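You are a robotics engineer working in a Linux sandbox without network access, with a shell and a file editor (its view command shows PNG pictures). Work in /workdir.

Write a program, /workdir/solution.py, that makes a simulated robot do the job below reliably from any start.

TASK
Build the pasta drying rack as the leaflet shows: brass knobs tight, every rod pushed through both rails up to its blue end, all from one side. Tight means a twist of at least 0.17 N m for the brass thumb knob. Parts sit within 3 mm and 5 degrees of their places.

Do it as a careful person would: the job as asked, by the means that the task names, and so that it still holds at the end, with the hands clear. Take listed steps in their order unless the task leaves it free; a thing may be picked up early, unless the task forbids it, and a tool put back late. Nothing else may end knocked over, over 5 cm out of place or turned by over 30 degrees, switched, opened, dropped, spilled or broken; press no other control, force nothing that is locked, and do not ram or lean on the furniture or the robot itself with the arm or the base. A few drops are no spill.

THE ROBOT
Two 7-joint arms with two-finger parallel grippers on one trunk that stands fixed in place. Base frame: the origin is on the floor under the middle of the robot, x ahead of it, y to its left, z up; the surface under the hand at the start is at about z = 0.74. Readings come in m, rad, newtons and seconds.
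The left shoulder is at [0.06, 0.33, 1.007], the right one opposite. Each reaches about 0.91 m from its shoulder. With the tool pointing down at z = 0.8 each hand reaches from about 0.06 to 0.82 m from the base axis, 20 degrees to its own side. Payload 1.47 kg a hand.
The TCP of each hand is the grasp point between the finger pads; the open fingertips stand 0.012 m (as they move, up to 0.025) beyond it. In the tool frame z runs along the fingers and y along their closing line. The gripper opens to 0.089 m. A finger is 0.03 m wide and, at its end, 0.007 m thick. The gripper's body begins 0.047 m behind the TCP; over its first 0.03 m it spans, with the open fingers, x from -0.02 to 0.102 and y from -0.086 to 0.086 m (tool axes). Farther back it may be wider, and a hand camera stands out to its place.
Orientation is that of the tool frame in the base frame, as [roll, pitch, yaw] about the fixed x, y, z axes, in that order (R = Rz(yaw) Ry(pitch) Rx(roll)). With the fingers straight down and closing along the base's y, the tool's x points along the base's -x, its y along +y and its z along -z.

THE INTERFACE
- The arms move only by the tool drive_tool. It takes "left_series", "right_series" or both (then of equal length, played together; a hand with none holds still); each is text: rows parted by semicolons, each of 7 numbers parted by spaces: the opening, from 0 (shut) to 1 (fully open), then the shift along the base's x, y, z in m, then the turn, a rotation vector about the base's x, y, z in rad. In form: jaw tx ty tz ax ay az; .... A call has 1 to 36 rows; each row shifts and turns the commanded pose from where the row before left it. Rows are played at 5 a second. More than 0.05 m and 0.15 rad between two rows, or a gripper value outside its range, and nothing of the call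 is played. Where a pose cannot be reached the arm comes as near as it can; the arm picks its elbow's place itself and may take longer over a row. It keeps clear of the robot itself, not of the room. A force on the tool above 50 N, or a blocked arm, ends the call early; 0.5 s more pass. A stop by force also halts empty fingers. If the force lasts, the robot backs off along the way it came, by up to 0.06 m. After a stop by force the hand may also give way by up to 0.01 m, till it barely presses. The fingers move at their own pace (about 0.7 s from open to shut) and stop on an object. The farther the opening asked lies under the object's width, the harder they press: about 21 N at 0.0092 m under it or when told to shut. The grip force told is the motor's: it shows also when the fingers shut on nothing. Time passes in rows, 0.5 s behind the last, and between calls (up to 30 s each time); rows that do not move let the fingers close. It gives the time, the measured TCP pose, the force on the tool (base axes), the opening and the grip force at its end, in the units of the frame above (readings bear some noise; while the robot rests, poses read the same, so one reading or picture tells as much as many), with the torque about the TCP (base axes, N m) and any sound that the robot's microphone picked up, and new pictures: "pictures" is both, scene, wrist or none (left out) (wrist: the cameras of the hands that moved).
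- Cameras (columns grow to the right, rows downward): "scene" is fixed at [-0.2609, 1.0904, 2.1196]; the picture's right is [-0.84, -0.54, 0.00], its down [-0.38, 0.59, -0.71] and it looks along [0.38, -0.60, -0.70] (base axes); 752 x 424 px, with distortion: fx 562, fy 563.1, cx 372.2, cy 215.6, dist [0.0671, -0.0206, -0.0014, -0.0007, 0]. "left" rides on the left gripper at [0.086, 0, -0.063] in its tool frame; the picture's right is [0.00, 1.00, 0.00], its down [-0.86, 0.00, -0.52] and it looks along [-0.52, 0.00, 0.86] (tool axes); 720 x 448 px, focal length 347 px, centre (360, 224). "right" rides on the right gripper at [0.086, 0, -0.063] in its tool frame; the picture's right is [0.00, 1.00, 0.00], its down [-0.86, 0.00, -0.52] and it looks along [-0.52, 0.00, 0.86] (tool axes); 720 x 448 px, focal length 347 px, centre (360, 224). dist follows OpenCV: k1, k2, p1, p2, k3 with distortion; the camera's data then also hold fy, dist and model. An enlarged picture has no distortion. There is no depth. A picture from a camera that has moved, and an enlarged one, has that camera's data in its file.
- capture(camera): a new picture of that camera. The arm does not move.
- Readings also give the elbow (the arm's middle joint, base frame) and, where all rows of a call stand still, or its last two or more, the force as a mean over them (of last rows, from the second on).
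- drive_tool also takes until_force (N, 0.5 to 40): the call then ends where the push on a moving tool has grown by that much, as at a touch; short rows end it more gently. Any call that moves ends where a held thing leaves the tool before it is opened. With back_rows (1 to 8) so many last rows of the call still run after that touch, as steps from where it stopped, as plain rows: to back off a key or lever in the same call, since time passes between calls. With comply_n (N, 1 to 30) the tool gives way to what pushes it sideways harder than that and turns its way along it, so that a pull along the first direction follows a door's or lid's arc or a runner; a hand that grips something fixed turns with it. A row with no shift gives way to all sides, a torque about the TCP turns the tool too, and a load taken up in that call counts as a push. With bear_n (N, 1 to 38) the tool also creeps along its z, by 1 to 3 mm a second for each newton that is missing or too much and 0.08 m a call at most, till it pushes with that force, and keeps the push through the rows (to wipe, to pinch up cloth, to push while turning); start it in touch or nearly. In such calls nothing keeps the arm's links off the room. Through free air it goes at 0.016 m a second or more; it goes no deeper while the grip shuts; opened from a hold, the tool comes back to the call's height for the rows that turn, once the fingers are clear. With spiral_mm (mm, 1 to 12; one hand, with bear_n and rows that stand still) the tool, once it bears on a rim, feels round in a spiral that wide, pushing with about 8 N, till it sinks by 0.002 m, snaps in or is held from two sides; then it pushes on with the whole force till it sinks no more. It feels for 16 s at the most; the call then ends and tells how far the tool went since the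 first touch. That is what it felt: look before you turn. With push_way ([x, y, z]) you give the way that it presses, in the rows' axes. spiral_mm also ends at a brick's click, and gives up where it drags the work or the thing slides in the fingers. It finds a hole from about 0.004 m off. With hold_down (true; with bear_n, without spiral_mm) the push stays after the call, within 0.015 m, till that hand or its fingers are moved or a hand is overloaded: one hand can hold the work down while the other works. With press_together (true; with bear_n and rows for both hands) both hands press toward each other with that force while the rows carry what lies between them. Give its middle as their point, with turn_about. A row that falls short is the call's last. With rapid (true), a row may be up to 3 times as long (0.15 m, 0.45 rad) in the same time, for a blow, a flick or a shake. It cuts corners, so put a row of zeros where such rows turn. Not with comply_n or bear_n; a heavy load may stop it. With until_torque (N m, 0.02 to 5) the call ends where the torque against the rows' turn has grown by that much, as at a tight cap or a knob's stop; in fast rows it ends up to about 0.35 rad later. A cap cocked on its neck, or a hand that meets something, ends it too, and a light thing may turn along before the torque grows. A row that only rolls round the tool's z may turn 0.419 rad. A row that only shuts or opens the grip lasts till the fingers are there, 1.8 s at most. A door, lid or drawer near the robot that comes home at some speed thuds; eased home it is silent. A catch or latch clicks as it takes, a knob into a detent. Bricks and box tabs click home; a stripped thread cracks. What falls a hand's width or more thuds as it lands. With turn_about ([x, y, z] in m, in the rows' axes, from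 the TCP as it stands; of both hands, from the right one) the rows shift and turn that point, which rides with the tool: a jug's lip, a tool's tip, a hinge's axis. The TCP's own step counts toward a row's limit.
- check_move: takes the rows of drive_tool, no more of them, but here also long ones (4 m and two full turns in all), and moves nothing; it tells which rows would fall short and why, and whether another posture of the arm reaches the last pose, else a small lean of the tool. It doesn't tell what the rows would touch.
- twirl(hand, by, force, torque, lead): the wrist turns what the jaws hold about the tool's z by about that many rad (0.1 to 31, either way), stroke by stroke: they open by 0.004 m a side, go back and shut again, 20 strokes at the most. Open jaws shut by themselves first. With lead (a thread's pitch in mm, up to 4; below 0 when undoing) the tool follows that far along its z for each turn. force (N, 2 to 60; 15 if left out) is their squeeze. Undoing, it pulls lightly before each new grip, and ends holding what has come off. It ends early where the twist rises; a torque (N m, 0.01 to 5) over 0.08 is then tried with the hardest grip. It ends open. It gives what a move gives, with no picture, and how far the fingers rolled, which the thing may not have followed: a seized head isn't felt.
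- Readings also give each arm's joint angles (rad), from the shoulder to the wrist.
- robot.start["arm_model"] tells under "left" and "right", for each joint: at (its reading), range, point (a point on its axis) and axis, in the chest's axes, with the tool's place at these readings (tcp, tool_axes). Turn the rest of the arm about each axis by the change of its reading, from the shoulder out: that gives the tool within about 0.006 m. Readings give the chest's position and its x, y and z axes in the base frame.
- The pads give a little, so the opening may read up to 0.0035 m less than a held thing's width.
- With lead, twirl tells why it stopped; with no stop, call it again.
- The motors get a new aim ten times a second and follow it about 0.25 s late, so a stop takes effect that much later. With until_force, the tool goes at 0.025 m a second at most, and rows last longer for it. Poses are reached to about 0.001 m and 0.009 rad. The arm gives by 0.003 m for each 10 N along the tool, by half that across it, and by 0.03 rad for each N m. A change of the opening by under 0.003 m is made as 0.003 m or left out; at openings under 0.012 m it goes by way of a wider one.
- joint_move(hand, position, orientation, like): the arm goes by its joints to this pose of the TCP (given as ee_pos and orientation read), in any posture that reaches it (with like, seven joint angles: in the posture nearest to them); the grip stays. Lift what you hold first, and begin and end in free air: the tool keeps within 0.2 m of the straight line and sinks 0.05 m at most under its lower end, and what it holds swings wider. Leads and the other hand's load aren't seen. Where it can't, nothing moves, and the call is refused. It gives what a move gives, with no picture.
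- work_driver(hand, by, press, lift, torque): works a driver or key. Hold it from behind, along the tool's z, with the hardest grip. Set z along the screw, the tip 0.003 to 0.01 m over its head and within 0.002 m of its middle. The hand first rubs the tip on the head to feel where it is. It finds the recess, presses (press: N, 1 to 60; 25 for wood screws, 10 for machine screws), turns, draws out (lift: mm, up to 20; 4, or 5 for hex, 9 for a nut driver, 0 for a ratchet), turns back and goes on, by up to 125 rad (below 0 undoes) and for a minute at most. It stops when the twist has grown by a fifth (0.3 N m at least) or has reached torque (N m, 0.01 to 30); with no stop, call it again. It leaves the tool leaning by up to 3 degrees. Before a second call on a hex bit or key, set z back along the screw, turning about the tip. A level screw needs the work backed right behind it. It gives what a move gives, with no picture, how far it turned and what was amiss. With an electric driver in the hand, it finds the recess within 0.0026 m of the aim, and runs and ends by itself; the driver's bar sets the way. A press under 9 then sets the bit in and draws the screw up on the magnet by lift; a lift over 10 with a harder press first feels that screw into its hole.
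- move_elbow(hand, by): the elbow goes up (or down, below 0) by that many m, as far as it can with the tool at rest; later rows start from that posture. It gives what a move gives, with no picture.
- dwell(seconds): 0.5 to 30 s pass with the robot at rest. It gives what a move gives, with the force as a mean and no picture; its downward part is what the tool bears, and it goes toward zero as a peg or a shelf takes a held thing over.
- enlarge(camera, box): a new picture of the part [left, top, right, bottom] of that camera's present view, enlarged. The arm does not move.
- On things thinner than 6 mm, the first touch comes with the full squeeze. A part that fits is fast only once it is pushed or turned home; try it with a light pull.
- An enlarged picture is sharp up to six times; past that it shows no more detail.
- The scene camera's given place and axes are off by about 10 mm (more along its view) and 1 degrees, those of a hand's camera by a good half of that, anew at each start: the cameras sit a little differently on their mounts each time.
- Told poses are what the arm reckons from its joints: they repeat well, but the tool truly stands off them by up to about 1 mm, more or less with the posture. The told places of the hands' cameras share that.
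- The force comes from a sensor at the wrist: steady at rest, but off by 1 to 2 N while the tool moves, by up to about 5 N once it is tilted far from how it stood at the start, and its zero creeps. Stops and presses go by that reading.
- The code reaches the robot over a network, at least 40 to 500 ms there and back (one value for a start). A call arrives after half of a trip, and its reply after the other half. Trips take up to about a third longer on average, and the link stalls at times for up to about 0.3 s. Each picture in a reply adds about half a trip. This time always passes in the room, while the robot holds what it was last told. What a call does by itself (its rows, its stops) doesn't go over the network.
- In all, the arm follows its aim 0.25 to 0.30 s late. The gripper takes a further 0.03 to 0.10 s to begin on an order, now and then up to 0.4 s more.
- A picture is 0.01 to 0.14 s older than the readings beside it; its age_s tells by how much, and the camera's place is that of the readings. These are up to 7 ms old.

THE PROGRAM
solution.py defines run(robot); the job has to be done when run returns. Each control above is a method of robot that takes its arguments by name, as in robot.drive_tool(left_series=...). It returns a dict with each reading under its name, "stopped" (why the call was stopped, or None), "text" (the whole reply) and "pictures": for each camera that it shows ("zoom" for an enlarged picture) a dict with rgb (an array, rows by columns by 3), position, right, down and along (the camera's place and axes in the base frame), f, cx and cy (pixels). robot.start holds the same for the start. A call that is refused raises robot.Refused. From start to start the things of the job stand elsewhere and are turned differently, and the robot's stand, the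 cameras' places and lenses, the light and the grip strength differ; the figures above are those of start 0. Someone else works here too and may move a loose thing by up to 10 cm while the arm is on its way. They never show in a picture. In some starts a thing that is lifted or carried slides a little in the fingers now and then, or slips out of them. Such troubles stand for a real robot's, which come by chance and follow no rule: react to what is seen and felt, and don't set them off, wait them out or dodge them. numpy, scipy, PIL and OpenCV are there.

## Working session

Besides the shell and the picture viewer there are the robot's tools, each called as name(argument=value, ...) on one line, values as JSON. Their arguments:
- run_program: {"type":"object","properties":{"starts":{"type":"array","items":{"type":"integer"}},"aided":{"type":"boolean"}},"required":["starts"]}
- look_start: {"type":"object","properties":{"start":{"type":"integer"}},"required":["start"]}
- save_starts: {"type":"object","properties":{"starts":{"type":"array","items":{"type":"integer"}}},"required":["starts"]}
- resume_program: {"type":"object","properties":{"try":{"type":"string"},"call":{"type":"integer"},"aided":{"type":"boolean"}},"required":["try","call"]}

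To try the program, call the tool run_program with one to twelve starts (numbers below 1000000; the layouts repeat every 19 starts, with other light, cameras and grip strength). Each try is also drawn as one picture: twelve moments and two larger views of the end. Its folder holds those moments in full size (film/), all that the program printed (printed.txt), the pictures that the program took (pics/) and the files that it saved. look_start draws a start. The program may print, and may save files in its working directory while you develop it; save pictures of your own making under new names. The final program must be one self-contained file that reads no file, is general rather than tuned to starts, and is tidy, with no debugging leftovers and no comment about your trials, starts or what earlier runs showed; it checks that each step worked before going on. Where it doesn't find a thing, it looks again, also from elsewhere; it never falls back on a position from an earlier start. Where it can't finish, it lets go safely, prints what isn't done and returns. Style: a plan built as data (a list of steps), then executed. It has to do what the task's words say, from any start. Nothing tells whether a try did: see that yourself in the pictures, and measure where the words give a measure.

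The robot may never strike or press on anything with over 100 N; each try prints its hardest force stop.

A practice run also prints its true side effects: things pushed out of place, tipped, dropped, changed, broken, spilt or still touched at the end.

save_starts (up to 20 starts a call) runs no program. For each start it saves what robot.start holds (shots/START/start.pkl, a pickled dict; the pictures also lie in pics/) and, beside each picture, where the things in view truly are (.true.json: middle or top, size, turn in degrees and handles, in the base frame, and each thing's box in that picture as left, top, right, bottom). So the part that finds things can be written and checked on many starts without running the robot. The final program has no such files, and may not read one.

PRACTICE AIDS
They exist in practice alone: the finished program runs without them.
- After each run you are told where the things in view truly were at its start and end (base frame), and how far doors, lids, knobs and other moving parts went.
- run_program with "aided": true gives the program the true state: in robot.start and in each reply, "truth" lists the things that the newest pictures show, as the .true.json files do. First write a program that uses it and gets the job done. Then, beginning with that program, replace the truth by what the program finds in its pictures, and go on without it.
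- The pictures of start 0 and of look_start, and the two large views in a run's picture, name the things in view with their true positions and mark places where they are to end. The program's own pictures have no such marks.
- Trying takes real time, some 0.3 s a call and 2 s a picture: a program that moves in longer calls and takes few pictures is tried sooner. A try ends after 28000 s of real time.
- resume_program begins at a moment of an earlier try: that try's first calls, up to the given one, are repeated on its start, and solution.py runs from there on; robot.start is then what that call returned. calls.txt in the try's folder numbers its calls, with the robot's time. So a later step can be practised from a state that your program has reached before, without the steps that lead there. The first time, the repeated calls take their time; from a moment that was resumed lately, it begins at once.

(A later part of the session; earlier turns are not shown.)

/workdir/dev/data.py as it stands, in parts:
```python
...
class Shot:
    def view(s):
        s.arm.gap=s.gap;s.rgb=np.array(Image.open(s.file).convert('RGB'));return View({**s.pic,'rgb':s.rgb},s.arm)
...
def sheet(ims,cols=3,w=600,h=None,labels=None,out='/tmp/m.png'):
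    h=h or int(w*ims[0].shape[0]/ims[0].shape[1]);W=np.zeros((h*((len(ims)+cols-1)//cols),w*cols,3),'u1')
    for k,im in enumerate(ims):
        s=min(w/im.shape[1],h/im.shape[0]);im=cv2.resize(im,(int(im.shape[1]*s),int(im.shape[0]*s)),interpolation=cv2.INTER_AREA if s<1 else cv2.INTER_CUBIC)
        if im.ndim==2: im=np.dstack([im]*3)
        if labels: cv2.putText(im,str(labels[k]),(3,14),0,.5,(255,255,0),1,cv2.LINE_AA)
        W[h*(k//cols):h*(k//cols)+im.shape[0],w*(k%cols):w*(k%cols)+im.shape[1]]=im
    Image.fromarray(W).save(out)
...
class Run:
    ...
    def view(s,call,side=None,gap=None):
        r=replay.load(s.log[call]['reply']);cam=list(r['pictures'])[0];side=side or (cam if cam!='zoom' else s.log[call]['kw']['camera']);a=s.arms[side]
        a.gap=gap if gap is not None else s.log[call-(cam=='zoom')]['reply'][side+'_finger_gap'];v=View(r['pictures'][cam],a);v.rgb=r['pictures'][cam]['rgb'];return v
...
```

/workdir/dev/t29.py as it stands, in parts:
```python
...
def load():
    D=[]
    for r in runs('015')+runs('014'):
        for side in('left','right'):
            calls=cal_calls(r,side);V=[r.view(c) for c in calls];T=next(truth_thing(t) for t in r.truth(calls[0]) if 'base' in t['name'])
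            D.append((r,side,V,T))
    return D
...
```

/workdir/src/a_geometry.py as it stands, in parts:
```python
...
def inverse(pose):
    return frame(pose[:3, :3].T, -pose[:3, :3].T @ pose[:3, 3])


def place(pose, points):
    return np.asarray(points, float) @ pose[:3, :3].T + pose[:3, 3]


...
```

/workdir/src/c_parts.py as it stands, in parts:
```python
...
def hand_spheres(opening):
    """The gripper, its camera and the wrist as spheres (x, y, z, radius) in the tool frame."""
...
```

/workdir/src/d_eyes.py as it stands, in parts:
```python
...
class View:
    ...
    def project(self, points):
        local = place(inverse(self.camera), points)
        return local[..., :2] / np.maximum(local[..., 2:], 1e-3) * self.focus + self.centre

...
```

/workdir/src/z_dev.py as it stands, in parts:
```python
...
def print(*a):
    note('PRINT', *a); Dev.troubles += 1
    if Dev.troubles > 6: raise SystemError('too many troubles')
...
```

```bash
cd /workdir; cat src/e_build.py
```

```text
# ---------------------------------------------------------------- the job

HOLES = range(3, -4, -1)
CUBE = np.array(list(product((-1, 1), repeat=3)))
SEARCH = [(0, 0), (0, 0), (1, 0), (-1, 0), (0, 1), (0, -1), (2, 0), (-2, 0)]    # in steps of a part's play
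ROD_LEFT = 0.022        # of a rod's way, when the fingers leave it to press on its end
STROKE = 240            # of the wrist, while a knob runs down its thread
TIGHT = 0.26            # N m, with a margin over the 0.17 asked for

# Viewpoints as roll, tilt and distance of the camera; and as arm, place from the base's middle and roll.
CALIBRATION_VIEWS = [(0, 35, 0.38), (-110, 10, 0.34), (-40, -5, 0.30), (40, 25, 0.28), (110, 10, 0.34)]
SURVEY_VIEWS = [("right", 0.02, -0.30, 0), ("right", 0, -0.30, -80), ("left", 0, 0.02, 50), ("left", -0.10, 0.20, 30),
                ("left", 0.16, 0.24, 0), ("left", 0.12, 0.46, -30), ("left", -0.10, 0.46, -30)]
WIDE, NARROW = 0.014, 0.009     # by how much the fingers stand wider than a part, to take it and to leave it


def aside(part, steps):
    """A shift across the part's way."""
    return shift(*part.play * (steps[0] * np.roll(part.way, 1) + steps[1] * np.roll(part.way, 2)))


@dataclass
class Hold:
    """How a thing is to be handled: the arm, the grasp, and how the thing is turned in its seat."""
    arm: Arm
    thing: Thing
    grasp: Grasp
    twist: np.ndarray

    def tool(self, back=0.0):
        return self.thing.pose @ self.grasp.pose @ shift(z=-back)


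class Builder:
    def __init__(self, robot):
        self.robot = robot
        self.arms = {side: Arm(robot, side) for side in ("right", "left")}
        self.base = None        # the pose of the base's top
        self.middle = None      # of the place of work
        self.mounted = {}       # poses in the base's frame, by part and slot
        self.loose, self.fixtures = [], []
        self.source = None      # where the thing in the hand was taken from
        self.surveys = 0

    def rack(self, without=None):
        return [Thing(BASE, self.base)] + [Thing(job[0], self.base @ pose)
                                           for job, pose in self.mounted.items() if job != without]

    def obstacles(self, without=None):
        rack = [] if self.base is None else self.rack(without)
        return rack + self.fixtures + [thing for thing in self.loose if thing is not without]

    # Getting about.

    def travel(self, arm, goal):
        """Goes to the goal by the lowest route that keeps clear of everything."""
        things = self.obstacles()
        for height in np.arange(min(arm.aim[2, 3], goal[2, 3], 1.15), 1.2, 0.02):
            ends = [arm.within_reach(raised(end, height)) if end[2, 3] < height else end for end in (arm.aim, goal)]
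            poses = ends[:1] + arm.between(*ends, step=0.012)
            room = clearance(*arm.body(poses, arm.opening), things)
            wanted = [[room[i] + 0.25 * distance(pose, ends[i]) - 0.002 for pose in poses] for i in (0, -1)]
            if (room >= np.clip(np.min(wanted, axis=0), 0.004, 0.035 if arm.load else 0.025)).all():
                break
        arm.go(*[end for end in ends if end is not arm.aim and end is not goal], goal)

    def park(self, arm):
        if distance(arm.aim, arm.rest) > 0.01:
            self.travel(arm, arm.rest)
        if abs(arm.reading("joint angles")[0]) > 1:     # the elbow has wandered
            arm.take_posture(arm.rest)

    def use(self, arm):
        for other in self.arms.values():
            if other is not arm or abs(arm.reading("joint angles")[0]) > 1.8 and not arm.load:
                self.park(other)
        return arm

    def look_at(self, arm, target, roll, tilt, reach):
        """Takes a view of the target from that far, or from as much farther as gives the hand room."""
        for more in np.arange(0, 0.15, 0.015):
            pose = arm.viewpoint(target, reach + more, arm.facing(target, roll, tilt))
            if clearance(*arm.body([pose], arm.opening), self.obstacles()) > 0.025:
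                break
        self.travel(self.use(arm), pose)
        return arm.look()

    def get_ready(self):
        for arm in self.arms.values():
            arm.go(raised(arm.aim, 1.10))
            arm.take_posture(arm.rest)

    # Finding things.

    def spot_base(self, views):
        """Takes the base's pose roughly from its colour; tells whether these views show it."""
        for score, pose in spots(BASE.rests[0][0], views, [], TABLE_TOP, 1):
            if score > 0.4:
                self.base = raised(pose, BASE_TOP)
                return True
        return False

    def find_base(self):
        others = ([self.look_at(arm, (ahead, 0.05 * arm.sign, TABLE_TOP), 0, 30, 0.45)]
                  for arm, ahead in product(self.arms.values(), (0.45, 0.65, 0.3)))
        if not self.spot_base([arm.first_view for arm in self.arms.values()]) and not any(map(self.spot_base, others)):
            raise Mishap("the base is not to be seen")
        self.middle = origin(raised(self.base, TABLE_TOP))

    def calibrate(self, side):
        arm = self.arms[side]
        views = [self.look_at(arm, origin(self.base), roll * arm.sign, tilt, reach)
                 for roll, tilt, reach in CALIBRATION_VIEWS]
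        self.spot_base(views)
        base = Thing(BASE, self.base)
        if calibrate(arm, base, views) < 0.7:
            arm.mount = CAMERA_MOUNT
            raise Mishap(f"the {side} camera's views of the base don't agree")
        self.base = raised(base.pose, BASE_TOP)

    def track_rack(self, view):
        """Corrects the rack's pose by a view of its base; tells whether it still stands about where it stood."""
        base, *others = self.rack()
        found = locate([base], [view], others + view.arm.carried() + self.loose, (3, 3, 1, 0.2, 0.2, 1))
        self.base = shift(*origin(base.pose)[:2], BASE_TOP) @ turn(z=heading(base.pose))
        return found

    def find_rack(self, arm):
        """Looks at the rack from above, and searches for it if it has been moved."""
        for roll in (0, 50, -50):
            last_seen, view = self.base, self.look_at(arm, origin(self.base), roll, 25, 0.42)
            if self.track_rack(view) or self.spot_base([view]) and self.track_rack(view):
                return view
            self.base = last_seen
        raise Mishap("the rack is not to be seen")

    def survey(self):
        """Finds all loose parts anew; each round of views is taken from other sides than the last."""
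        views, wanted = [], {part: part.count - sum(job[0] is part for job in self.mounted)
                             for part in (ROD, LEG, RAIL, KNOB)}
        for _ in range(2):
            twist = (0, 35, -35)[self.surveys % 3]
            self.surveys += 1
            views.append(self.find_rack(self.arms["right"]))
            views += [self.look_at(self.arms[side], self.middle + (x, y, 0), roll + twist, 25, 0.42)
                      for side, x, y, roll in SURVEY_VIEWS]
            self.loose = []
            for part, count in wanted.items():
                self.loose += find(part, views, self.obstacles(), count)
                if part is LEG and not self.fixtures:
                    self.fixtures = leg_stand([thing for thing in self.loose if thing.part is LEG])
            if len(self.loose) == sum(wanted.values()):
                break

    # Setting the base where both arms can work on it.

    def draw_in(self):
        for _ in range(3):
            pull = self.pull_needed()
            if pull < 0.006:
                return
            arm, hook = self.plan_hook()
            arm.opening = FULL_OPENING
            self.travel(self.use(arm), shift(z=0.04) @ hook)
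            if not self.track_rack(arm.look()):
                raise Mishap("the base is not where it was")
            if arm.feel([hook], 6):
                raise Mishap("there is no room behind the base")
            arm.go(shift(x=-pull - 0.011) @ hook, step=0.008)
            arm.go(shift(x=0.008) @ arm.aim, shift(x=0.008, z=0.05) @ arm.aim)
            self.base = shift(x=-pull) @ self.base
            self.find_rack(arm)

    def pull_needed(self):
        """How far the base has to come for an upright hand to reach each knob; less if parts lie in its way."""
        studs = [origin(raised(self.base @ seat(KNOB, corner), 0.97)) for corner in CORNERS]
        spheres, rooms = np.vstack([(0, 0, 0, 0), *map(part_spheres, self.loose)]), []
        for pull in np.arange(0, 0.2, 0.005):
            stretch = max(min(arm.stretch(tool_pose(stud - (pull, 0, 0), 0)) for arm in self.arms.values())
                          for stud in studs)
            rooms.append(clearance(spheres[:, :3], spheres[:, 3], [Thing(BASE, shift(x=-pull) @ self.base)]))
            crowded = rooms[-1] < min(0.02, rooms[0] - 0.002)
            if stretch <= (FULL_STRETCH - 0.004 if crowded else GOOD_STRETCH):
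                break
        return pull

    def plan_hook(self):
        """The arm and the pose in which its open fingers stand behind the base's far edge."""
        side, options = 0.015 - 0.15 * np.tan(np.radians(heading(self.base))), []
        for arm, tilt in product(self.arms.values(), range(0, 45, 5)):
            corner = (0.155 + 0.017 * np.tan(np.radians(tilt)), side, -0.017)
            pose = self.base @ tool_pose(corner, 180, tilt) @ shift(x=0.015, z=-0.012)
            options.append((arm.effort(pose) + arm.effort(shift(z=0.04) @ pose) + tilt / 10, arm, pose))
        return min(options, key=lambda option: option[0])[1:]

    # Taking a part.

    def plan_hold(self, things, job):
        """The easiest way to take one of these things and to bring it to its seat."""
        part, options = job[0], []
        goal = self.base @ self.seat(job) @ shift(x=-ROD_LEFT * (part is ROD))

        def ways(arm, grasp, margin, poses, lead, others):
            found = []
            for pose in poses:
                tool = pose @ grasp.pose
                route = [tool @ shift(z=-back) for back in np.linspace(0, part.standoff, 4)]
                cost = arm.effort(tool) + arm.effort(route[-1]) + arm.effort(pose @ lead @ grasp.pose) + arm.stretch(tool)
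                if cost < np.inf:
                    points, radii = arm.body(route, grasp.width + margin)
                    room = clearance(points, radii, others).min()
                    if room > -0.002 and (points[..., 2] - radii).min() > TABLE_TOP:
                        found.append((cost + (max(0, 0.012 - room) / 0.004) ** 2, arm.roll(tool), pose))
            return found

        for arm, grasp in product(self.arms.values(), part.grasps):
            price = grasp.cost + (0 if (arm.side == "right") == (part is ROD) else 6)
            puts = ways(arm, grasp, NARROW, goal @ part.turns, shift(*part.hover), self.obstacles(job))
            for thing in things if puts else ():
                picks = puts if job in self.mounted else ways(
                    arm, grasp, WIDE, thing.pose @ part.turns, shift(z=0.045), self.obstacles(thing))
                for pick, put in product(picks, puts):
                    cost = price + pick[0] + put[0] + abs(pick[1] - put[1]) / 300
                    options.append((cost, arm, thing, grasp, pick[2], put[2]))
        if not options:
            raise Mishap(f"no {part.name} lies within reach")
        _, arm, thing, grasp, thing.pose, put = min(options, key=lambda option: option[0])
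        return Hold(self.use(arm), thing, grasp, inverse(goal) @ put)

    def approach(self, hold, margin):
        hold.arm.opening = hold.grasp.width + margin
        self.travel(hold.arm, hold.tool(hold.thing.part.standoff))
        return hold.arm.look()

    def inspect(self, thing, view, spread):
        pivot = shift(*thing.middle()) @ turn(z=heading(thing.pose))
        found = locate([thing], [view], self.obstacles(thing), spread, pivot)
        if not found or np.linalg.norm(thing.middle() - origin(pivot)) > 0.01:
            raise Mishap(f"the {thing.part.name} is not where it was")

    def grip(self, hold):
        arm, part = hold.arm, hold.thing.part
        if arm.feel([hold.tool()], 8):
            raise Mishap(f"the fingers met something beside the {part.name}")
        arm.set_fingers(0)
        if abs(arm.reading("finger_gap") - hold.grasp.width) > 0.003:
            raise Mishap(f"the {part.name} is not between the fingers")
        planned = inverse(hold.grasp.pose)
        off = origin(inverse(arm.pose()) @ hold.thing.pose) - origin(planned)
        arm.load, self.source = Thing(part, shift(off[0], 0, off[2]) @ planned), hold.thing.pose

    def fetch(self, job):
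        part = job[0]
        hold = self.plan_hold([thing for thing in self.loose if thing.part is part], job)
        arm, thing, spread = hold.arm, hold.thing, np.array(RESTING)
        if part is RAIL:        # its ends show only from the side
            roll = wrap(arm.roll(hold.tool()) % 180 - 90)
            self.inspect(thing, self.look_at(arm, thing.middle(), roll, 25, 0.24), spread)
            spread[0] = 0.5
        self.inspect(thing, self.approach(hold, WIDE), spread)
        self.grip(hold)
        self.loose.remove(thing)
        arm.go(shift(z=0.045) @ arm.aim, step=0.015)
        return hold

    def release(self, arm, back):
        arm.load = None
        arm.set_fingers(min(arm.reading("finger_gap") + NARROW, FULL_OPENING))
        arm.back_off(back)

    # Putting it in its place.

    @staticmethod
    def seat(job):
        """Where the part is let go: a knob on top of its thread, any other in its seat."""
        return shift(z=THREAD_LENGTH * (job[0] is KNOB)) @ seat(*job)

    def sight_load(self, arm, job, target):
        """Measures how the part sits in the hand; gives a view, and an enlarged one of its tip and the target."""
        part, view = job[0], arm.look()
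        held = Thing(part, view.tool @ arm.load.pose)
        ends = np.vstack([end + 0.012 * CUBE for end in (place(held.pose, part.tip), target)])
        views, pivot = [view, arm.zoom(view, ends)], frame(held.pose[:3, :3], place(view.tool, (0, 0, 0.012)))
        level, down, pitch = part.slide
        for height in (down, 0.1):      # unless it has slid, its height is known best from where it was taken
            motion, share = fit([held], views, self.rack(job), (level, 0.5, height, 0.3, pitch, 0.5), pivot)
            if distance(motion @ pivot, pivot) > 0.003:
                break
        if share < FOUND:
            raise Mishap(f"the {part.name} sits badly in the fingers")
        arm.load.pose, arm.aim = inverse(view.tool) @ motion @ held.pose, arm.pose()
        return views

    def sight_seat(self, job, views, ahead=0.0):
        """The seat's pose, or one ahead of it. On top of the legs, which have some play, the parts there tell it."""
        way, rack = np.array(job[0].way), self.rack(job)
        goal = self.base @ self.seat(job) @ shift(*ahead * way)
        near = [thing for thing in rack if thing.part in (LEG, RAIL) and clearance(origin(goal)[None], 0, [thing]) < 0.025]
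        if near:
            others = views[0].arm.carried() + [thing for thing in rack if thing not in near]
            motion, share = fit(near, views, others, (*1.2 - 1.1 * np.abs(way), 0.1, 0.1, 0.2), goal)
            goal = motion @ goal if share > FOUND else goal
        return goal

    def line_up(self, hold, job):
        """Hovers before the seat and measures both the part in the hand and the seat; gives the part's goal."""
        arm, part = hold.arm, job[0]

        def hover():
            return self.base @ self.seat(job) @ hold.twist @ shift(*part.hover) @ inverse(arm.load.pose)

        for _ in range(4):
            self.travel(arm, hover())
            mouth = place(self.base @ self.seat(job) @ hold.twist, part.tip - part.entry * np.array(part.way))
            views = self.sight_load(arm, job, mouth)
            if not self.track_rack(views[0]):
                self.find_rack(arm)
            elif distance(arm.aim, hover()) < 0.012:
                return self.sight_seat(job, views[1:]) @ hold.twist
        raise Mishap(f"the {part.name} can't be lined up")

    def push(self, arm, job, goal, start, end):
        """Pushes the held part from start to end before its goal; tells whether it got there."""
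        part = job[0]
        try:
            short = arm.push(goal @ inverse(arm.load.pose), goal[:3, :3] @ part.way, start, end)
            if part is KNOB and short > part.slack:
                arm.feel_for_hole()
        finally:
            self.mounted[job] = inverse(self.base) @ arm.carried()[0].pose
        return shortfall(arm.carried()[0], goal) < max(end, 0) + part.slack

    def thread(self, arm, job):
        """Swings a rod about the first rail's hole till its tip faces that of the second, and pushes it in."""
        for steps in SEARCH:
            views = self.sight_load(arm, job, place(self.base @ self.seat(job), (2 * SOCKET_Y, 0, 0)))
            rod, far = arm.carried()[0].pose, self.sight_seat(job, views, 2 * SOCKET_Y) @ aside(ROD, steps)
            hole = place(rod, (ROD.pause + 0.009, 0, 0))
            swing = turn(*np.degrees(np.cross(rod[:3, 0], unit(origin(far) - hole))))
            start = shift(*hole) @ swing @ shift(*-hole) @ rod
            arm.go(start @ inverse(arm.load.pose))
            if self.push(arm, job, start @ shift(x=ROD.pause), ROD.pause - 0.01, ROD_LEFT):
                return True
            arm.go(start @ inverse(arm.load.pose), step=0.01)
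        return False

    def insert(self, hold, job):
        arm, part, way = hold.arm, job[0], np.array(job[0].way)
        for steps in SEARCH:
            goal = self.line_up(hold, job) @ aside(part, steps)
            before = [goal @ shift(*-(part.entry + gap) * way) @ inverse(arm.load.pose) for gap in (0.012, 0.005)]
            arm.go(*before)
            if self.push(arm, job, goal, part.entry + 0.003, part.pause) and (part is not ROD or self.thread(arm, job)):
                return
            del self.mounted[job]
            arm.go(before[0], step=0.02)
        raise Mishap(f"the {part.name} does not go in")

    def mount(self, part, slot):
        job, hold = (part, slot), None
        if job not in self.mounted:
            hold = self.fetch(job)
            with suppress(Slip):        # it may have dropped into its place, which is looked at next
                self.insert(hold, job)
            self.mounted.setdefault(job, self.seat(job))
            self.release(hold.arm, part.standoff)
        else:
            hold = self.plan_hold([Thing(part, self.base @ self.mounted[job])], job)
            self.travel(hold.arm, self.base @ self.mounted[job] @ hold.grasp.pose @ shift(z=-part.standoff))
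        goal, short = self.measure(job, hold.arm.look())
        if short > part.slack and abs(self.press(hold.arm, job, goal, short)) > part.slack:
            raise Mishap(f"the {part.name} does not go home")
        self.mounted[job] = self.seat(job)

    def measure(self, job, view):
        """The seat of a mounted part and how far short of it the part is; by other views if this one doesn't tell."""
        part, way, arm = job[0], np.array(job[0].way), view.arm
        for roll in (None, 50, -50):
            if roll is not None:
                view = self.look_at(arm, origin(self.base @ self.mounted[job]), roll, 15, 0.22)
            if not self.track_rack(view):
                self.find_rack(arm)
                continue
            goal = self.sight_seat(job, [view])
            for short in (shortfall(Thing(part, self.base @ self.mounted[job]), goal), 0):
                thing = Thing(part, goal @ shift(*-short * way))
                if locate([thing], [view], self.rack(job), (*0.5 + 4 * np.abs(way), 0.4, 0.4, 0.4), thing.pose):
                    return goal, shortfall(thing, goal)
        del self.mounted[job]
        raise Mishap(f"the {part.name} is not in its place")

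    def press(self, arm, job, goal, short):
        """Presses a part along its way with the shut fingertips; gives how far short of the goal it stays."""
        part, attitude = job[0], arm.aim[:3, :3]
        way = goal[:3, :3] @ part.way
        corner = 0.015 * np.sign(np.round(way @ attitude[:, 0], 1))
        pose = frame(attitude, place(goal, part.tail)) @ shift(x=-corner, z=-FINGERTIP)
        arm.set_fingers(0)
        self.travel(arm, shift(*-(short + 0.012) * way) @ pose)
        short = arm.push(pose, way, short + 0.008, -0.012)
        self.mounted[job] = self.seat(job) @ shift(*-short * np.array(part.way))
        arm.back_off(0.03)
        return short

    # Screwing a knob down.

    def tighten(self, corner):
        job, opening = (KNOB, corner), 0.035
        if job not in self.mounted:
            self.mount(*job)
        above = place(self.base @ self.seat(job), (0, 0, 0.03))
        arm = min(self.arms.values(), key=lambda a: max(a.stretch(tool_pose(above, 0)), 0.625 * (a.side == "right")))
        arm.opening = opening
        self.travel(self.use(arm), arm.within_reach(shift(z=0.028) @ arm.facing(above, STROKE / 2)))
        goal, _ = self.measure(job, arm.look())
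        left = origin(self.mounted[job])[2] - origin(seat(*job))[2]
        pose = arm.facing(place(goal, (0, 0, left - THREAD_LENGTH + 0.013)), STROKE / 2)
        self.travel(arm, shift(z=0.02) @ pose)
        if arm.feel([pose], 6):
            raise Mishap("the fingers met the knob")
        for _ in range(int(left / THREAD_PITCH * 360 / STROKE)):
            stroke = [arm.aim @ turn(z=roll) for roll in np.linspace(0, STROKE, 12)]
            if arm.play(stroke, [0] * 12, until_torque=0.1):
                break
            sunk = shift(z=-THREAD_PITCH * STROKE / 360)
            arm.play(stroke[-1:] + [sunk @ pose for pose in stroke[::-1]], [opening] * 13)
        tight = any(arm.twirl(12, TIGHT) for _ in range(3))
        arm.back_off(0.025)
        if abs(self.press(arm, job, goal, -THREAD_LENGTH / 2) + THREAD_LENGTH) > KNOB.slack or not tight:
            raise Mishap("the knob is not tight on the rail")

    # Ending, and starting over.

    def finish(self):
        for arm in self.arms.values():
            self.park(arm)

    def let_go(self):
        """Sets down what a hand still holds where it was taken, and draws the hands back."""
        for arm in self.arms.values():
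            if arm.load and arm.reading("finger_gap") > 0.003:
                with suppress(Mishap):
                    pose = self.source @ inverse(arm.load.pose)
                    self.travel(arm, shift(z=0.045) @ pose)
                    arm.feel([shift(z=-0.02) @ pose], TOUCH)
            arm.load = None
            if distance(arm.aim, arm.rest) > 0.01:
                with suppress(Mishap):
                    self.release(arm, 0.05 * (arm.aim[2, 3] < 1.0))

    def attempt(self, step, *details):
        """Carries out one step, with fresh looks after each mishap; tells whether it was done."""
        for count in range(5):
            try:
                if count and self.surveys:
                    self.survey()
                step(self, *details)
                return True
            except (Mishap, self.robot.Refused) as mishap:
                print(f"Trouble in {step.__name__}: {mishap}")
                self.let_go()
        return False


PLAN = [
    ("raise the hands", Builder.get_ready),
    ("find the base", Builder.find_base),
    *[(f"calibrate the {side} camera", Builder.calibrate, side) for side in ("left", "right")],
    ("find the parts", Builder.survey),
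    ("bring the base within reach", Builder.draw_in),
    *[(f"leg {corner}", Builder.mount, LEG, corner) for corner in CORNERS],
    *[(f"rail {side}", Builder.mount, RAIL, side) for side in (-1, 1)],
    *[step for corner in CORNERS for step in ((f"knob {corner}", Builder.mount, KNOB, corner),
                                              (f"tighten knob {corner}", Builder.tighten, corner))],
    *[(f"rod {hole}", Builder.mount, ROD, hole) for hole in HOLES],
    ("clear the hands", Builder.finish),
]


def run(robot):
    builder = Builder(robot)
    for index, (_, *step) in enumerate(PLAN):
        if not builder.attempt(*step):
            builder.attempt(Builder.finish)
            print("Not done:", ", ".join(name for name, *_ in PLAN[index:-1]))
            return
    print("The rack is built.")
```

```bash
cd /workdir; cat src/z_dev.py; cat dev/data.py; cat dev/fake.py; ls runs | tr '\n' ' '
```

```text
# ================================================================ development logging
import pickle, sys as _sys, time as _time, traceback as _tb
np.set_printoptions(precision=4, suppress=True, linewidth=200)
TIME_LIMIT = 1400
class Dev:
    out = None; robot = None; builder = None; step = ''; fits = []; troubles = 0
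def note(*a): Dev.out.write(' '.join(str(x) for x in a) + '\n')
def print(*a):
    note('PRINT', *a); Dev.troubles += 1
    if Dev.troubles > 6: raise SystemError('too many troubles')
def _six(P): return np.r_[origin(P) * 1000, np.degrees(rotation_vector(P))].round(1)
class Recorder:
    def __init__(s, robot):
        s.robot = robot; s.start = robot.start; s.Refused = robot.Refused; s.calls = 0; s.time = 0
        s.log = [dict(name='start', reply=s.strip(robot.start))]; s.truth = robot.start.get('truth')
    def strip(s, r):
        r = dict(r); r['pictures'] = {k: {a: b for a, b in p.items() if a != 'rgb'} for k, p in (r.get('pictures') or {}).items()}; return r
    def __getattr__(s, name):
        def call(**kw):
            if s.time > TIME_LIMIT: raise SystemError('time limit')
            try: r = getattr(s.robot, name)(**kw)
            except s.Refused as e:
                s.log.append(dict(name=name, kw=kw, reply={}, refused=str(e))); raise
            s.calls += 1; s.time = r.get('time', s.time)
            s.log.append(dict(name=name, kw=kw, reply=s.strip(r), wall=_time.time(), tag=Dev.step))
            if r.get('pictures') and name != 'enlarge': s.truth = r.get('truth')
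            extra = [l for l in r['text'].split('\n') if l and not l.startswith(('time', 'left_', 'right_', 'chest', 'fingers rolled', 'strokes')) and 'joints allow' not in l and 'force on the tool changed' not in l]
            if extra and name in ('drive_tool', 'joint_move', 'twirl'): note('     call', s.calls, 't', s.time, r.get('fingers rolled', ''), [e[:150] for e in extra])
            return r
        return call
    def save(s): pickle.dump(s.log, open('log.pkl', 'wb')); pickle.dump(Dev.fits, open('fits.pkl', 'wb'))
def _true(thing):
    """truth minus belief, mm"""
    T = Dev.robot.truth or []
    c = place(thing.pose, {LEG: (0, 0, -.053), KNOB: (0, 0, -.007), ROD: (.0975, 0, 0), RAIL: (0, 0, 0), BASE: (0, 0, -.014)}[thing.part])
    t = min((t for t in T if thing.part.name in t['name']), key=lambda t: np.linalg.norm(t['centre'] - c), default=None)
    if t is None or np.linalg.norm(t['centre'] - c) > .15: return '-'
    return f"{((t['centre'] - c) * 1000).round(1)} tilt {t['tilt']:.0f}"
_vinit = View.__init__
def _view(self, picture, arm): _vinit(self, picture, arm); self.call = Dev.robot.calls; self.gap = float(arm.reading('finger_gap'))
View.__init__ = _view
_fit = fit
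def fit(things, views, others, spread, pivot=None):
    motion, share = _fit(things, views, others, spread, pivot)
    f = _sys._getframe(1); who = f.f_back.f_code.co_name if f.f_code.co_name == 'locate' else f.f_code.co_name
    if who != '<genexpr>' and who != 'find':
        Dev.fits.append(dict(who=who, step=Dev.step, things=[(t.part.name, t.pose) for t in things], others=[(t.part.name, t.pose) for t in others], views=[(v.call, v.arm.side, v.gap) for v in views], mount=views[0].arm.mount, spread=np.array(spread), pivot=pivot, motion=motion, share=share, call=Dev.robot.calls))
        P = shift(*origin(things[0].pose)) if pivot is None else pivot
        note(f'   c{Dev.robot.calls} {who} {things[0].part.name} {share:.2f}' + ' LOW' * int(share < FOUND + .1), _six(inverse(P) @ motion @ P), 'true', _true(Thing(things[0].part, motion @ things[0].pose)) if who != 'sight_seat' else '')
    return motion, share
_find = find
def find(part, views, others, count, *a):
    t = _time.process_time(); F = _find(part, views, others, count, *a)
    note('   find', part.name, len(F), 'of', count, f'{_time.process_time() - t:.0f}s', [f.middle().round(3).tolist() for f in F]); return F
_cal = calibrate
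def calibrate(arm, base, views):
    r = _cal(arm, base, views); note('   cal', arm.side, round(r, 2), _six(inverse(CAMERA_MOUNT) @ arm.mount), _true(base)); return r
def _wrap(name, before=None, after=None):
    f = getattr(Builder, name)
    def g(self, *a):
        if before: before(self, *a)
        r = f(self, *a)
        if after: after(self, r, *a)
        return r
    setattr(Builder, name, g)
def _step(b, step, *d):
    Dev.builder = b; Dev.step = step.__name__ + ' ' + ' '.join(str(getattr(x, 'name', x)) for x in d); note('===', Dev.step, 't', Dev.robot.time, 'call', Dev.robot.calls)
    if Dev.robot.calls: Dev.robot.save()
_wrap('attempt', _step)
_wrap('plan_hold', after=lambda b, h, things, job: note('   hold', h.arm.side, h.thing.middle().round(3), 'cost', round(h.grasp.cost, 1), 'lean', split_pose(h.tool())[1].round()[:2], 'roll', round(h.arm.roll(h.tool())), round(h.arm.roll(b.base @ b.seat(job) @ h.twist @ h.grasp.pose))))
_wrap('push', after=lambda b, r, arm, job, goal, start, end: note('   push', job[0].name, round(end * 1000), 'home' if r else 'MISSED', _six(inverse(goal) @ arm.carried()[0].pose), 'touch' if arm.reply['stopped'] else 'free', arm.reading('contact_force').round(1)))
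_wrap('press', after=lambda b, r, arm, job, goal, short: note('   press', job[0].name, round(short * 1000, 1), '->', round(r * 1000, 1)))
_ffh = Arm.feel_for_hole
def _f(arm):
    p = arm.pose(); t = Dev.robot.time; _ffh(arm); note('   SPIRAL', ((origin(arm.pose()) - origin(p)) * 1000).round(1), round(Dev.robot.time - t, 1), 's stopped:', arm.reply['stopped'], arm.reading('contact_force'), [l for l in arm.reply['text'].split('\n') if not l.startswith(('left_', 'right_', 'chest', 'time'))])
Arm.feel_for_hole = _f
_lu = Builder.line_up
def _l(b, hold, job):
    goal = _lu(b, hold, job); mode = int(round(b.robot.start['left_ee_pos'][0] * 1e4)) % 3
    if FORCE and job == (KNOB, (-1, 1)) and not getattr(b, 'forced', 0):
        b.forced = 1; note('   FORCED', mode)
        if mode == 1: return shift(x=0.003) @ goal
        if mode == 2: return shift(z=-0.0035) @ goal
    return goal
FORCE = False
Builder.line_up = _l
_wrap('pull_needed', after=lambda b, r: note('   pull', round(r, 3)))
_wrap('let_go', lambda b: note('   TRUTH', [(t['name'][-4:], t['centre'], t['yaw'], t['tilt']) for t in Dev.robot.truth or []]))
_run = run
def run(robot):
    Dev.out = open('out.txt', 'w', buffering=1); Dev.robot = Recorder(robot)
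    try: _run(Dev.robot)
    except Exception: note(_tb.format_exc())
    note('END t', Dev.robot.time, 'calls', Dev.robot.calls); Dev.robot.save()
import sys,os,pickle,json,glob,types,numpy as np,cv2
from PIL import Image
ROOT='/workdir'
def load_src(files='a_geometry b_arm b_shapes c_parts d_eyes'):
    m=types.ModuleType('sol');sys.modules['sol']=m
    for f in files.split(): exec(compile(open(f'{ROOT}/src/{f}.py').read(),f'{ROOT}/src/{f}.py','exec'),m.__dict__)
    return m
sol=load_src(os.environ.get('SRC','a_geometry b_arm b_shapes c_parts d_eyes'));globals().update({k:v for k,v in sol.__dict__.items() if not k.startswith('__')})
np.set_printoptions(precision=4,suppress=True,linewidth=200)
S13=[1,3,4,6,8,9,11,12,13,14,15,18]
class FArm:
    def __init__(s,side): s.side=side;s.mount=CAMERA_MOUNT;s.gap=.0889;s.table_chroma=None
    def reading(s,n): return s.gap
def truth_thing(t):
    n=t['name'];P=shift(*t['centre'])
    if 'base' in n: return Thing(BASE,P@shift(z=.014)@turn(z=(t['yaw']+180)%180-90))
    if 'leg' in n and t['tilt']<5: return Thing(LEG,P@shift(z=.053)@turn(z=t['yaw']))
    if 'rail' in n and t['tilt']<5: return Thing(RAIL,P@turn(z=t['yaw']+90))
    if 'knob' in n and t['tilt']<5: return Thing(KNOB,P@shift(z=.007))
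    if 'rod' in n: return Thing(ROD,P@turn(z=(t['yaw']+90)%180)@shift(x=-.0975))
class Shot:
    def view(s):
        s.arm.gap=s.gap;s.rgb=np.array(Image.open(s.file).convert('RGB'));return View({**s.pic,'rgb':s.rgb},s.arm)
    def things(s,part=None): return [x for x in map(truth_thing,s.truth) if x and part in(None,x.part)]
def shots(run):
    d=f'{ROOT}/runs/{run}';log=pickle.load(open(d+'/log.pkl','rb'));arms={h:FArm(h) for h in('left','right')}
    files=sorted(f for f in glob.glob(d+'/pics/*.png') if 'scene' not in f);out=[]
    for i,l in enumerate(log):
        r=l['reply']
        for cam in sorted(c for c in r.get('pictures') or {} if c!='scene'):
            s=Shot();s.file=files[len(out)];assert cam in s.file,(cam,s.file);s.pic=r['pictures'][cam];s.i=i
            if cam=='zoom':
                p=[o for o in out if not o.zoom][-1];s.side,s.gap,s.tag,s.truth,s.load,s.reply=p.side,p.gap,p.tag,p.truth,p.load,p.reply
            else: s.side,s.gap,s.tag,s.truth,s.load,s.reply=cam,r[cam+'_finger_gap'],l.get('tag') or l['name'],r.get('truth') or [],l.get('load'),r
            s.zoom=cam=='zoom';s.arm=arms[s.side];out.append(s)
    if os.path.exists(d+'/mounts.pkl'):
        for h,m in pickle.load(open(d+'/mounts.pkl','rb')).items(): arms[h].mount=m
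    return out,arms
def draw(view,things,others=(),scale=2,box=None,dot=2,rgb=None):
    im=cv2.resize(np.clip(view.image if rgb is None else rgb,0,255).astype('u1'),None,fx=scale,fy=scale,interpolation=cv2.INTER_CUBIC)
    for t in things:
        e=view.edges_of(t,[o for o in [*things,*others] if o is not t])
        for u in view.project(e[:,:3]):
            cv2.circle(im,tuple(int(v) for v in((u+.5)*scale-.5)*16),dot*16,(255,0,255),-1,cv2.LINE_AA,4)
    if box is not None:
        px=view.project(box);c=((px.min(0)+px.max(0))/2*scale).astype(int);h=max(int(np.ptp(px,axis=0).max()*scale*.6),30)
        im=cv2.getRectSubPix(im,(2*h,2*h),(float(np.clip(c[0],0,im.shape[1]-1)),float(np.clip(c[1],0,im.shape[0]-1))))
    return im
def sheet(ims,cols=3,w=600,h=None,labels=None,out='/tmp/m.png'):
    h=h or int(w*ims[0].shape[0]/ims[0].shape[1]);W=np.zeros((h*((len(ims)+cols-1)//cols),w*cols,3),'u1')
    for k,im in enumerate(ims):
        s=min(w/im.shape[1],h/im.shape[0]);im=cv2.resize(im,(int(im.shape[1]*s),int(im.shape[0]*s)),interpolation=cv2.INTER_AREA if s<1 else cv2.INTER_CUBIC)
        if im.ndim==2: im=np.dstack([im]*3)
        if labels: cv2.putText(im,str(labels[k]),(3,14),0,.5,(255,255,0),1,cv2.LINE_AA)
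        W[h*(k//cols):h*(k//cols)+im.shape[0],w*(k%cols):w*(k%cols)+im.shape[1]]=im
    Image.fromarray(W).save(out)
def six(P): return np.r_[origin(P)*1000,np.degrees(rotation_vector(P))]
from itertools import product
cube=np.array(list(product((-1,1),repeat=3)))
def delta(A,B): return np.r_[(origin(B)-origin(A))*1000,np.degrees(rotation_vector(B@inverse(A)))]
import replay
PARTS={p.name:p for p in(BASE,STAND,LEG,RAIL,KNOB,ROD)}
class Run:
    def __init__(s,name):
        s.name=name;s.d=f'{ROOT}/runs/{name}';s.log=[l for l in replay.pictures(s.d) if 'refused' not in l];s.fits=[types.SimpleNamespace(**f) for f in pickle.load(open(s.d+'/fits.pkl','rb'))];s.arms={h:FArm(h) for h in('left','right')}
        for f in s.fits:
            f.run=s;f.things=[Thing(PARTS[n],p) for n,p in f.things];f.others=[Thing(PARTS[n],p) for n,p in f.others];f.part=f.things[0].part;s.arms[f.views[0][1]].mount=f.mount
        for h in('left','right'):
            for i,l in enumerate(s.log[1:],1):
                if h in (l['reply'].get('pictures') or {}): s.view(i).tint;break
    def view(s,call,side=None,gap=None):
        r=replay.load(s.log[call]['reply']);cam=list(r['pictures'])[0];side=side or (cam if cam!='zoom' else s.log[call]['kw']['camera']);a=s.arms[side]
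        a.gap=gap if gap is not None else s.log[call-(cam=='zoom')]['reply'][side+'_finger_gap'];v=View(r['pictures'][cam],a);v.rgb=r['pictures'][cam]['rgb'];return v
    def views(s,f): return [s.view(*v) for v in f.views]
    def truth(s,call):
        while s.log[call]['name']=='enlarge' or not s.log[call]['reply'].get('pictures'): call-=1
        return s.log[call]['reply'].get('truth') or []
    def error(s,call,thing):
        c=place(thing.pose,{LEG:(0,0,-.053),KNOB:(0,0,-.007),ROD:(.0975,0,0),RAIL:(0,0,0),BASE:(0,0,-.014)}[thing.part])
        t=min((t for t in s.truth(call) if thing.part.name in t['name']),key=lambda t:np.linalg.norm(t['centre']-c),default=None)
        return None if t is None or np.linalg.norm(t['centre']-c)>.02 else (t['centre']-c)*1000
def moved(f): return [Thing(t.part,f.motion@t.pose) for t in f.things]
def runs(batch): return [Run(os.path.basename(d)) for d in sorted(glob.glob(f'{ROOT}/runs/{batch}_*')) if os.path.exists(d+'/fits.pkl')]
# kinematic stand-in for the robot with stubbed vision: checks row limits, reach and the program's logic
import sys,os,pickle,json,types,re,numpy as np
from scipy.spatial.transform import Rotation as Rot
root='/workdir';src=open(root+'/solution.py').read();os.makedirs(f'/tmp/fake{os.getpid()}',exist_ok=True);os.chdir(f'/tmp/fake{os.getpid()}')
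def trial(i,hook=None):
    m=types.ModuleType('sol');sys.modules['sol']=m;exec(compile(src,root+'/solution.py','exec'),m.__dict__);G=m.__dict__
    d=pickle.load(open(f'{root}/shots/{i}/start.pkl','rb'));th={}
    for c in('scene','left','right'):
        for t in json.load(open(f'{root}/shots/{i}/pics/000_{c}.true.json'))['things']: th[t['name'],tuple(t['centre'])]=t
    th=list(th.values());kn=[t for t in th if 'knob' in t['name']]
    for t in kn[:4-len(kn)]: th.append({**t,'centre':[t['centre'][0]-.02,t['centre'][1]+.04,.747]})
    shift,turn,Thing=m.shift,m.turn,m.Thing
    def tt(t):
        n=t['name'];P=shift(*t['centre'])
        if 'base' in n: return Thing(m.BASE,P@shift(z=.014)@turn(z=(t['yaw']+180)%180-90))
        if 'leg' in n: return Thing(m.LEG,P@shift(z=.053)@turn(z=t['yaw']))
        if 'rail' in n: return Thing(m.RAIL,P@turn(z=t['yaw']+90))
        if 'knob' in n: return Thing(m.KNOB,P@shift(z=.007))
        if 'rod' in n: return Thing(m.ROD,P@turn(z=(t['yaw']+90)%180)@shift(x=-.0975))
    T=[x for x in map(tt,th) if x]
    if hook: hook(m,T)
    m._fit=lambda *a:(np.eye(4),.9);m._cal=lambda *a:.9;m._find=lambda part,v,o,c,*a:[t for t in T if t.part is part][:c]
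    m.spots=lambda *a:[(.8,next(t.pose for t in T if t.part is m.BASE))]
    class F:
        Refused=KeyError
        def __init__(s):
            s.P={h:G['frame'](Rot.from_euler('xyz',d[h+'_orientation']).as_matrix(),d[h+'_ee_pos']) for h in('left','right')};s.gap={'left':.0889,'right':.0889};s.t=0;s.start=s.rep(['left','right']);s.B=None
        def rep(s,pics=()):
            r={'time':round(s.t,1),'text':'time','stopped':None,'chest position':[0,0,1.007],'truth':[],'pictures':{}}
            for h,P in s.P.items():
                r[h+'_ee_pos']=P[:3,3].copy();r[h+'_orientation']=Rot.from_matrix(P[:3,:3]).as_euler('xyz');r[h+'_finger_gap']=s.gap[h];r[h+'_joint angles']=np.zeros(7);r[h+'_contact_force']=np.zeros(3)
                C=P@G['CAMERA_MOUNT']
                if h in pics: r['pictures'][h]=dict(rgb=np.zeros((448,720,3)),f=347,cx=360,cy=224,position=C[:3,3],right=C[:3,0],down=C[:3,1],along=C[:3,2])
            return r
        def drive_tool(s,pictures,**kw):
            h='left' if 'left_series' in kw else 'right';rows=[np.array(r.split(),float) for r in kw[h+'_series'].split(';')];assert len(rows)<=36
            a=m.Dev.builder.arms[h];cut=0
            if 'until_force' in kw and len(rows)>5: cut=(0 if a.load.part is m.ROD else 2) if a.load else (3 if 'tighten' in m.Dev.step else 4)
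            stop=cut>0
            for r in rows[:-cut] if stop else rows:
                w=np.linalg.norm(r[4:]);assert np.linalg.norm(r[1:4])<=.05 and (w<=.15 or w<=.419 and not r[1:4].any()),r
                s.P[h]=G['frame'](Rot.from_rotvec(r[4:]).as_matrix()@s.P[h][:3,:3],s.P[h][:3,3]+r[1:4]);s.t+=.2
                b=m.Dev.builder;a=b.arms[h]
                if a.stretch(s.P[h])>.645: m.note('STRETCH',a.stretch(s.P[h]),s.P[h][:3,3])
                if abs(a.roll(s.P[h]))>150 and s.t>8: m.note('ROLL',a.roll(s.P[h]))
                if s.P[h][2,3]>1.16: m.note('HIGH',s.P[h][:3,3])
                if r[0]==0 and s.gap[h]>.028: s.gap[h]=s.gap[h]-.014
                elif r[0]>0: s.gap[h]=r[0]*.0889
            s.t+=.6;r=s.rep([h] if pictures!='none' else [])
            if stop: r['stopped']='touch'
            return r
        def joint_move(s,hand,position,orientation,like): s.P[hand]=G['frame'](Rot.from_euler('xyz',orientation).as_matrix(),position);s.t+=3;return s.rep()
        def twirl(s,**kw): s.t+=30;r=s.rep();r['stopped']='torque';return r
        def check_move(s,**kw): return {'text':''}
        def enlarge(s,camera,box): r=s.rep([camera]);r['pictures']={'zoom':r['pictures'][camera]};return r
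    G['run'](F());m.Dev.out.close()
    return open('out.txt').read()
if __name__=='__main__':
  for i in map(int,sys.argv[2:]):
    o=trial(i).split('\n')
    print('#####',i);print('\n'.join(l[:200] for l in o if re.search(sys.argv[1],l)))
002_start0 003_start0 004_start0 005_start0 005_start19 005_start38 006_start0 007_start0 008_start0 009_start0 009_start19 009_start38 010_start0 011_start0 012_start0 013_start1 013_start11 013_start12 013_start13 013_start14 013_start15 013_start18 013_start3 013_start4 013_start6 013_start8 013_start9 014_start21 014_start29 014_start34 015_start40 015_start41 015_start42 015_start43 015_start44 015_start45 015_start46 015_start47 015_start48 015_start49 015_start50 015_start51 016_start49 
```

```bash
cd /workdir; ls runs/016_start49 runs/016_start49/pics | head -60; tail -40 solution.py; cat dev/replay.py
```

```text
runs/016_start49:
calls.txt
film
film.png
fits.pkl
hand.pkl
log.pkl
out.txt
pics
printed.txt
solution.py

runs/016_start49/pics:
000_left.json
000_left.png
000_right.json
000_right.png
000_scene.json
000_scene.png
008_right.json
008_right.png
011_right.json
011_right.png
013_right.json
013_right.png
016_right.json
016_right.png
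019_right.json
019_right.png
026_left.json
026_left.png
027_right.json
027_right.png
028_zoom.json
028_zoom.png
032_left.json
032_left.png
033_right.json
033_right.png
034_zoom.json
034_zoom.png
037_left.json
037_left.png
038_right.json
038_right.png
039_zoom.json
039_zoom.png
041_left.json
041_left.png
043_right.json
043_right.png
044_zoom.json
044_zoom.png
046_left.json
046_left.png
047_right.json
047_right.png
049_zoom.json
049_zoom.png
053_left.json
def _step(b, step, *d):
    Dev.builder = b; Dev.step = step.__name__ + ' ' + ' '.join(str(getattr(x, 'name', x)) for x in d); note('===', Dev.step, 't', Dev.robot.time, 'call', Dev.robot.calls)
    if Dev.robot.calls: Dev.robot.save()
_wrap('attempt', _step)
_wrap('plan_hold', after=lambda b, h, things, job: note('   hold', h.arm.side, h.thing.middle().round(3), 'cost', round(h.grasp.cost, 1), 'lean', split_pose(h.tool())[1].round()[:2], 'roll', round(h.arm.roll(h.tool())), round(h.arm.roll(b.base @ b.seat(job) @ h.twist @ h.grasp.pose))))
_wrap('push', after=lambda b, r, arm, job, goal, start, end: note('   push', job[0].name, round(end * 1000), 'home' if r else 'MISSED', _six(inverse(goal) @ arm.carried()[0].pose), 'touch' if arm.reply['stopped'] else 'free', arm.reading('contact_force').round(1)))
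_wrap('press', after=lambda b, r, arm, job, goal, short: note('   press', job[0].name, round(short * 1000, 1), '->', round(r * 1000, 1)))
_ffh = Arm.feel_for_hole
def _f(arm):
    p = arm.pose(); t = Dev.robot.time; _ffh(arm); note('   SPIRAL', ((origin(arm.pose()) - origin(p)) * 1000).round(1), round(Dev.robot.time - t, 1), 's stopped:', arm.reply['stopped'], arm.reading('contact_force'), [l for l in arm.reply['text'].split('\n') if not l.startswith(('left_', 'right_', 'chest', 'time'))])
Arm.feel_for_hole = _f
_lu = Builder.line_up
def _l(b, hold, job):
    goal = _lu(b, hold, job); mode = int(round(b.robot.start['left_ee_pos'][0] * 1e4)) % 3
    if FORCE and job == (KNOB, (-1, 1)) and not getattr(b, 'forced', 0):
        b.forced = 1; note('   FORCED', mode)
        if mode == 1: return shift(x=0.003) @ goal
        if mode == 2: return shift(z=-0.0035) @ goal
    return goal
FORCE = False
Builder.line_up = _l
_wrap('pull_needed', after=lambda b, r: note('   pull', round(r, 3)))
_wrap('let_go', lambda b: note('   TRUTH', [(t['name'][-4:], t['centre'], t['yaw'], t['tilt']) for t in Dev.robot.truth or []]))
_run = run
def run(robot):
    Dev.out = open('out.txt', 'w', buffering=1); Dev.robot = Recorder(robot)
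    try: _run(Dev.robot)
    except Exception: note(_tb.format_exc())
    note('END t', Dev.robot.time, 'calls', Dev.robot.calls); Dev.robot.save()
def hand_pics(b):
    L,R=b.arms['left'],b.arms['right'];out=[]
    L.go(tool_pose((.45,.10,.95),180))
    R.go(R.viewpoint(np.array((.45,.10,1.04)),.33,tool_pose((0,0,0),90,-59),row=200))
    for yaw,ops in((180,(.032,)),(270,(.0889,.038,.027,0)),(135,(.032,))):
        L.go(tool_pose((.45,.10,.95),yaw))
        for o in ops:
            L.set_fingers(o);L.look();v=R.look();z=R.zoom(v,place(L.pose(),(0,0,-.02))+.06*CUBE*(1,.2,1))
            out.append((Dev.robot.calls,L.pose(),float(L.reading('finger_gap')),R.mount,L.wrist(L.pose())))
    pickle.dump(out,open('hand.pkl','wb'))
PLAN=[PLAN[0],PLAN[1],PLAN[3],('pics',hand_pics)]
# replays a recorded try through its own program (with the present dev layer); writes /tmp/replay/RUN/{out.txt,fits.pkl}
import sys,os,pickle,glob,types,numpy as np
from PIL import Image
def pictures(d):
    log=pickle.load(open(d+'/log.pkl','rb'));files=sorted((f for f in glob.glob(d+'/pics/*.png') if 'scene' not in f),key=lambda f:(int(os.path.basename(f).split('_')[0]),f));k=0
    for l in log:
        for cam in sorted(c for c in l['reply'].get('pictures') or {} if c!='scene'):
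            assert cam in files[k],(cam,files[k]);l['reply']['pictures'][cam]['file']=files[k];k+=1
    return log
def load(r):
    r=dict(r);r['pictures']={c:{**p,'rgb':np.array(Image.open(p['file']).convert('RGB'))} for c,p in (r.get('pictures') or {}).items() if 'file' in p};return r
class Replay:
    class Refused(Exception): pass
    def __init__(s,d,stop=10**9): s.log=pictures(d);s.i=0;s.start=load(s.log[0]['reply']);s.stop=stop
    def __getattr__(s,name):
        def call(**kw):
            s.i+=1
            if s.i>min(s.stop,len(s.log)-1): raise SystemError('replay over')
            l=s.log[s.i];assert l['name']==name,(s.i,l['name'],name)
            if 'refused' in l: raise s.Refused(l['refused'])
            return load(l['reply'])
        return call
def program(d):
    src=open(d+'/solution.py').read().split('# ================================================================ dev')[0]+open('/workdir/src/z_dev.py').read().replace('TIME_LIMIT = 1400','TIME_LIMIT = 1e9').replace('troubles > 6','troubles > 99')
    m=types.ModuleType('sol');sys.modules['sol']=m;exec(compile(src,'prog.py','exec'),m.__dict__);return m
if __name__=='__main__':
    d='/workdir/runs/'+sys.argv[1];o='/tmp/replay/'+sys.argv[1];os.makedirs(o,exist_ok=True);os.chdir(o)
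    program(d).run(Replay(d,*map(int,sys.argv[2:])));os.system(f'cp fits.pkl {d}/')
```

```bash
cd /workdir/dev; cat > t37.py <<'E'
from data import *
r=Run('016_start49');H=pickle.load(open(r.d+'/hand.pkl','rb'));ims=[]
for call,P,gap,mount,wrist in H:
    r.arms['right'].mount=mount
    v=r.view(call);im=v.rgb.copy()
    print(call,gap,im.shape)
    S=hand_spheres(gap);pts=place(P,S[:,:3]);px=v.project(pts);d=place(inverse(v.camera),pts)[:,2]
    im=cv2.resize(im,None,fx=2,fy=2)
    for u,dd,rad in zip(px,d,S[:,3]): cv2.circle(im,tuple(int(x) for x in (u+.5)*2),int(rad/dd*v.focus*2),(255,0,255),1,cv2.LINE_AA)
    ims.append(im)
sheet(ims,3,640)
E
python3 t37.py
```

```text
21 0.032 (448, 720, 3)
26 0.0884 (448, 720, 3)
30 0.038 (448, 720, 3)
34 0.0268 (448, 720, 3)
38 0.0 (448, 720, 3)
43 0.032 (448, 720, 3)
```

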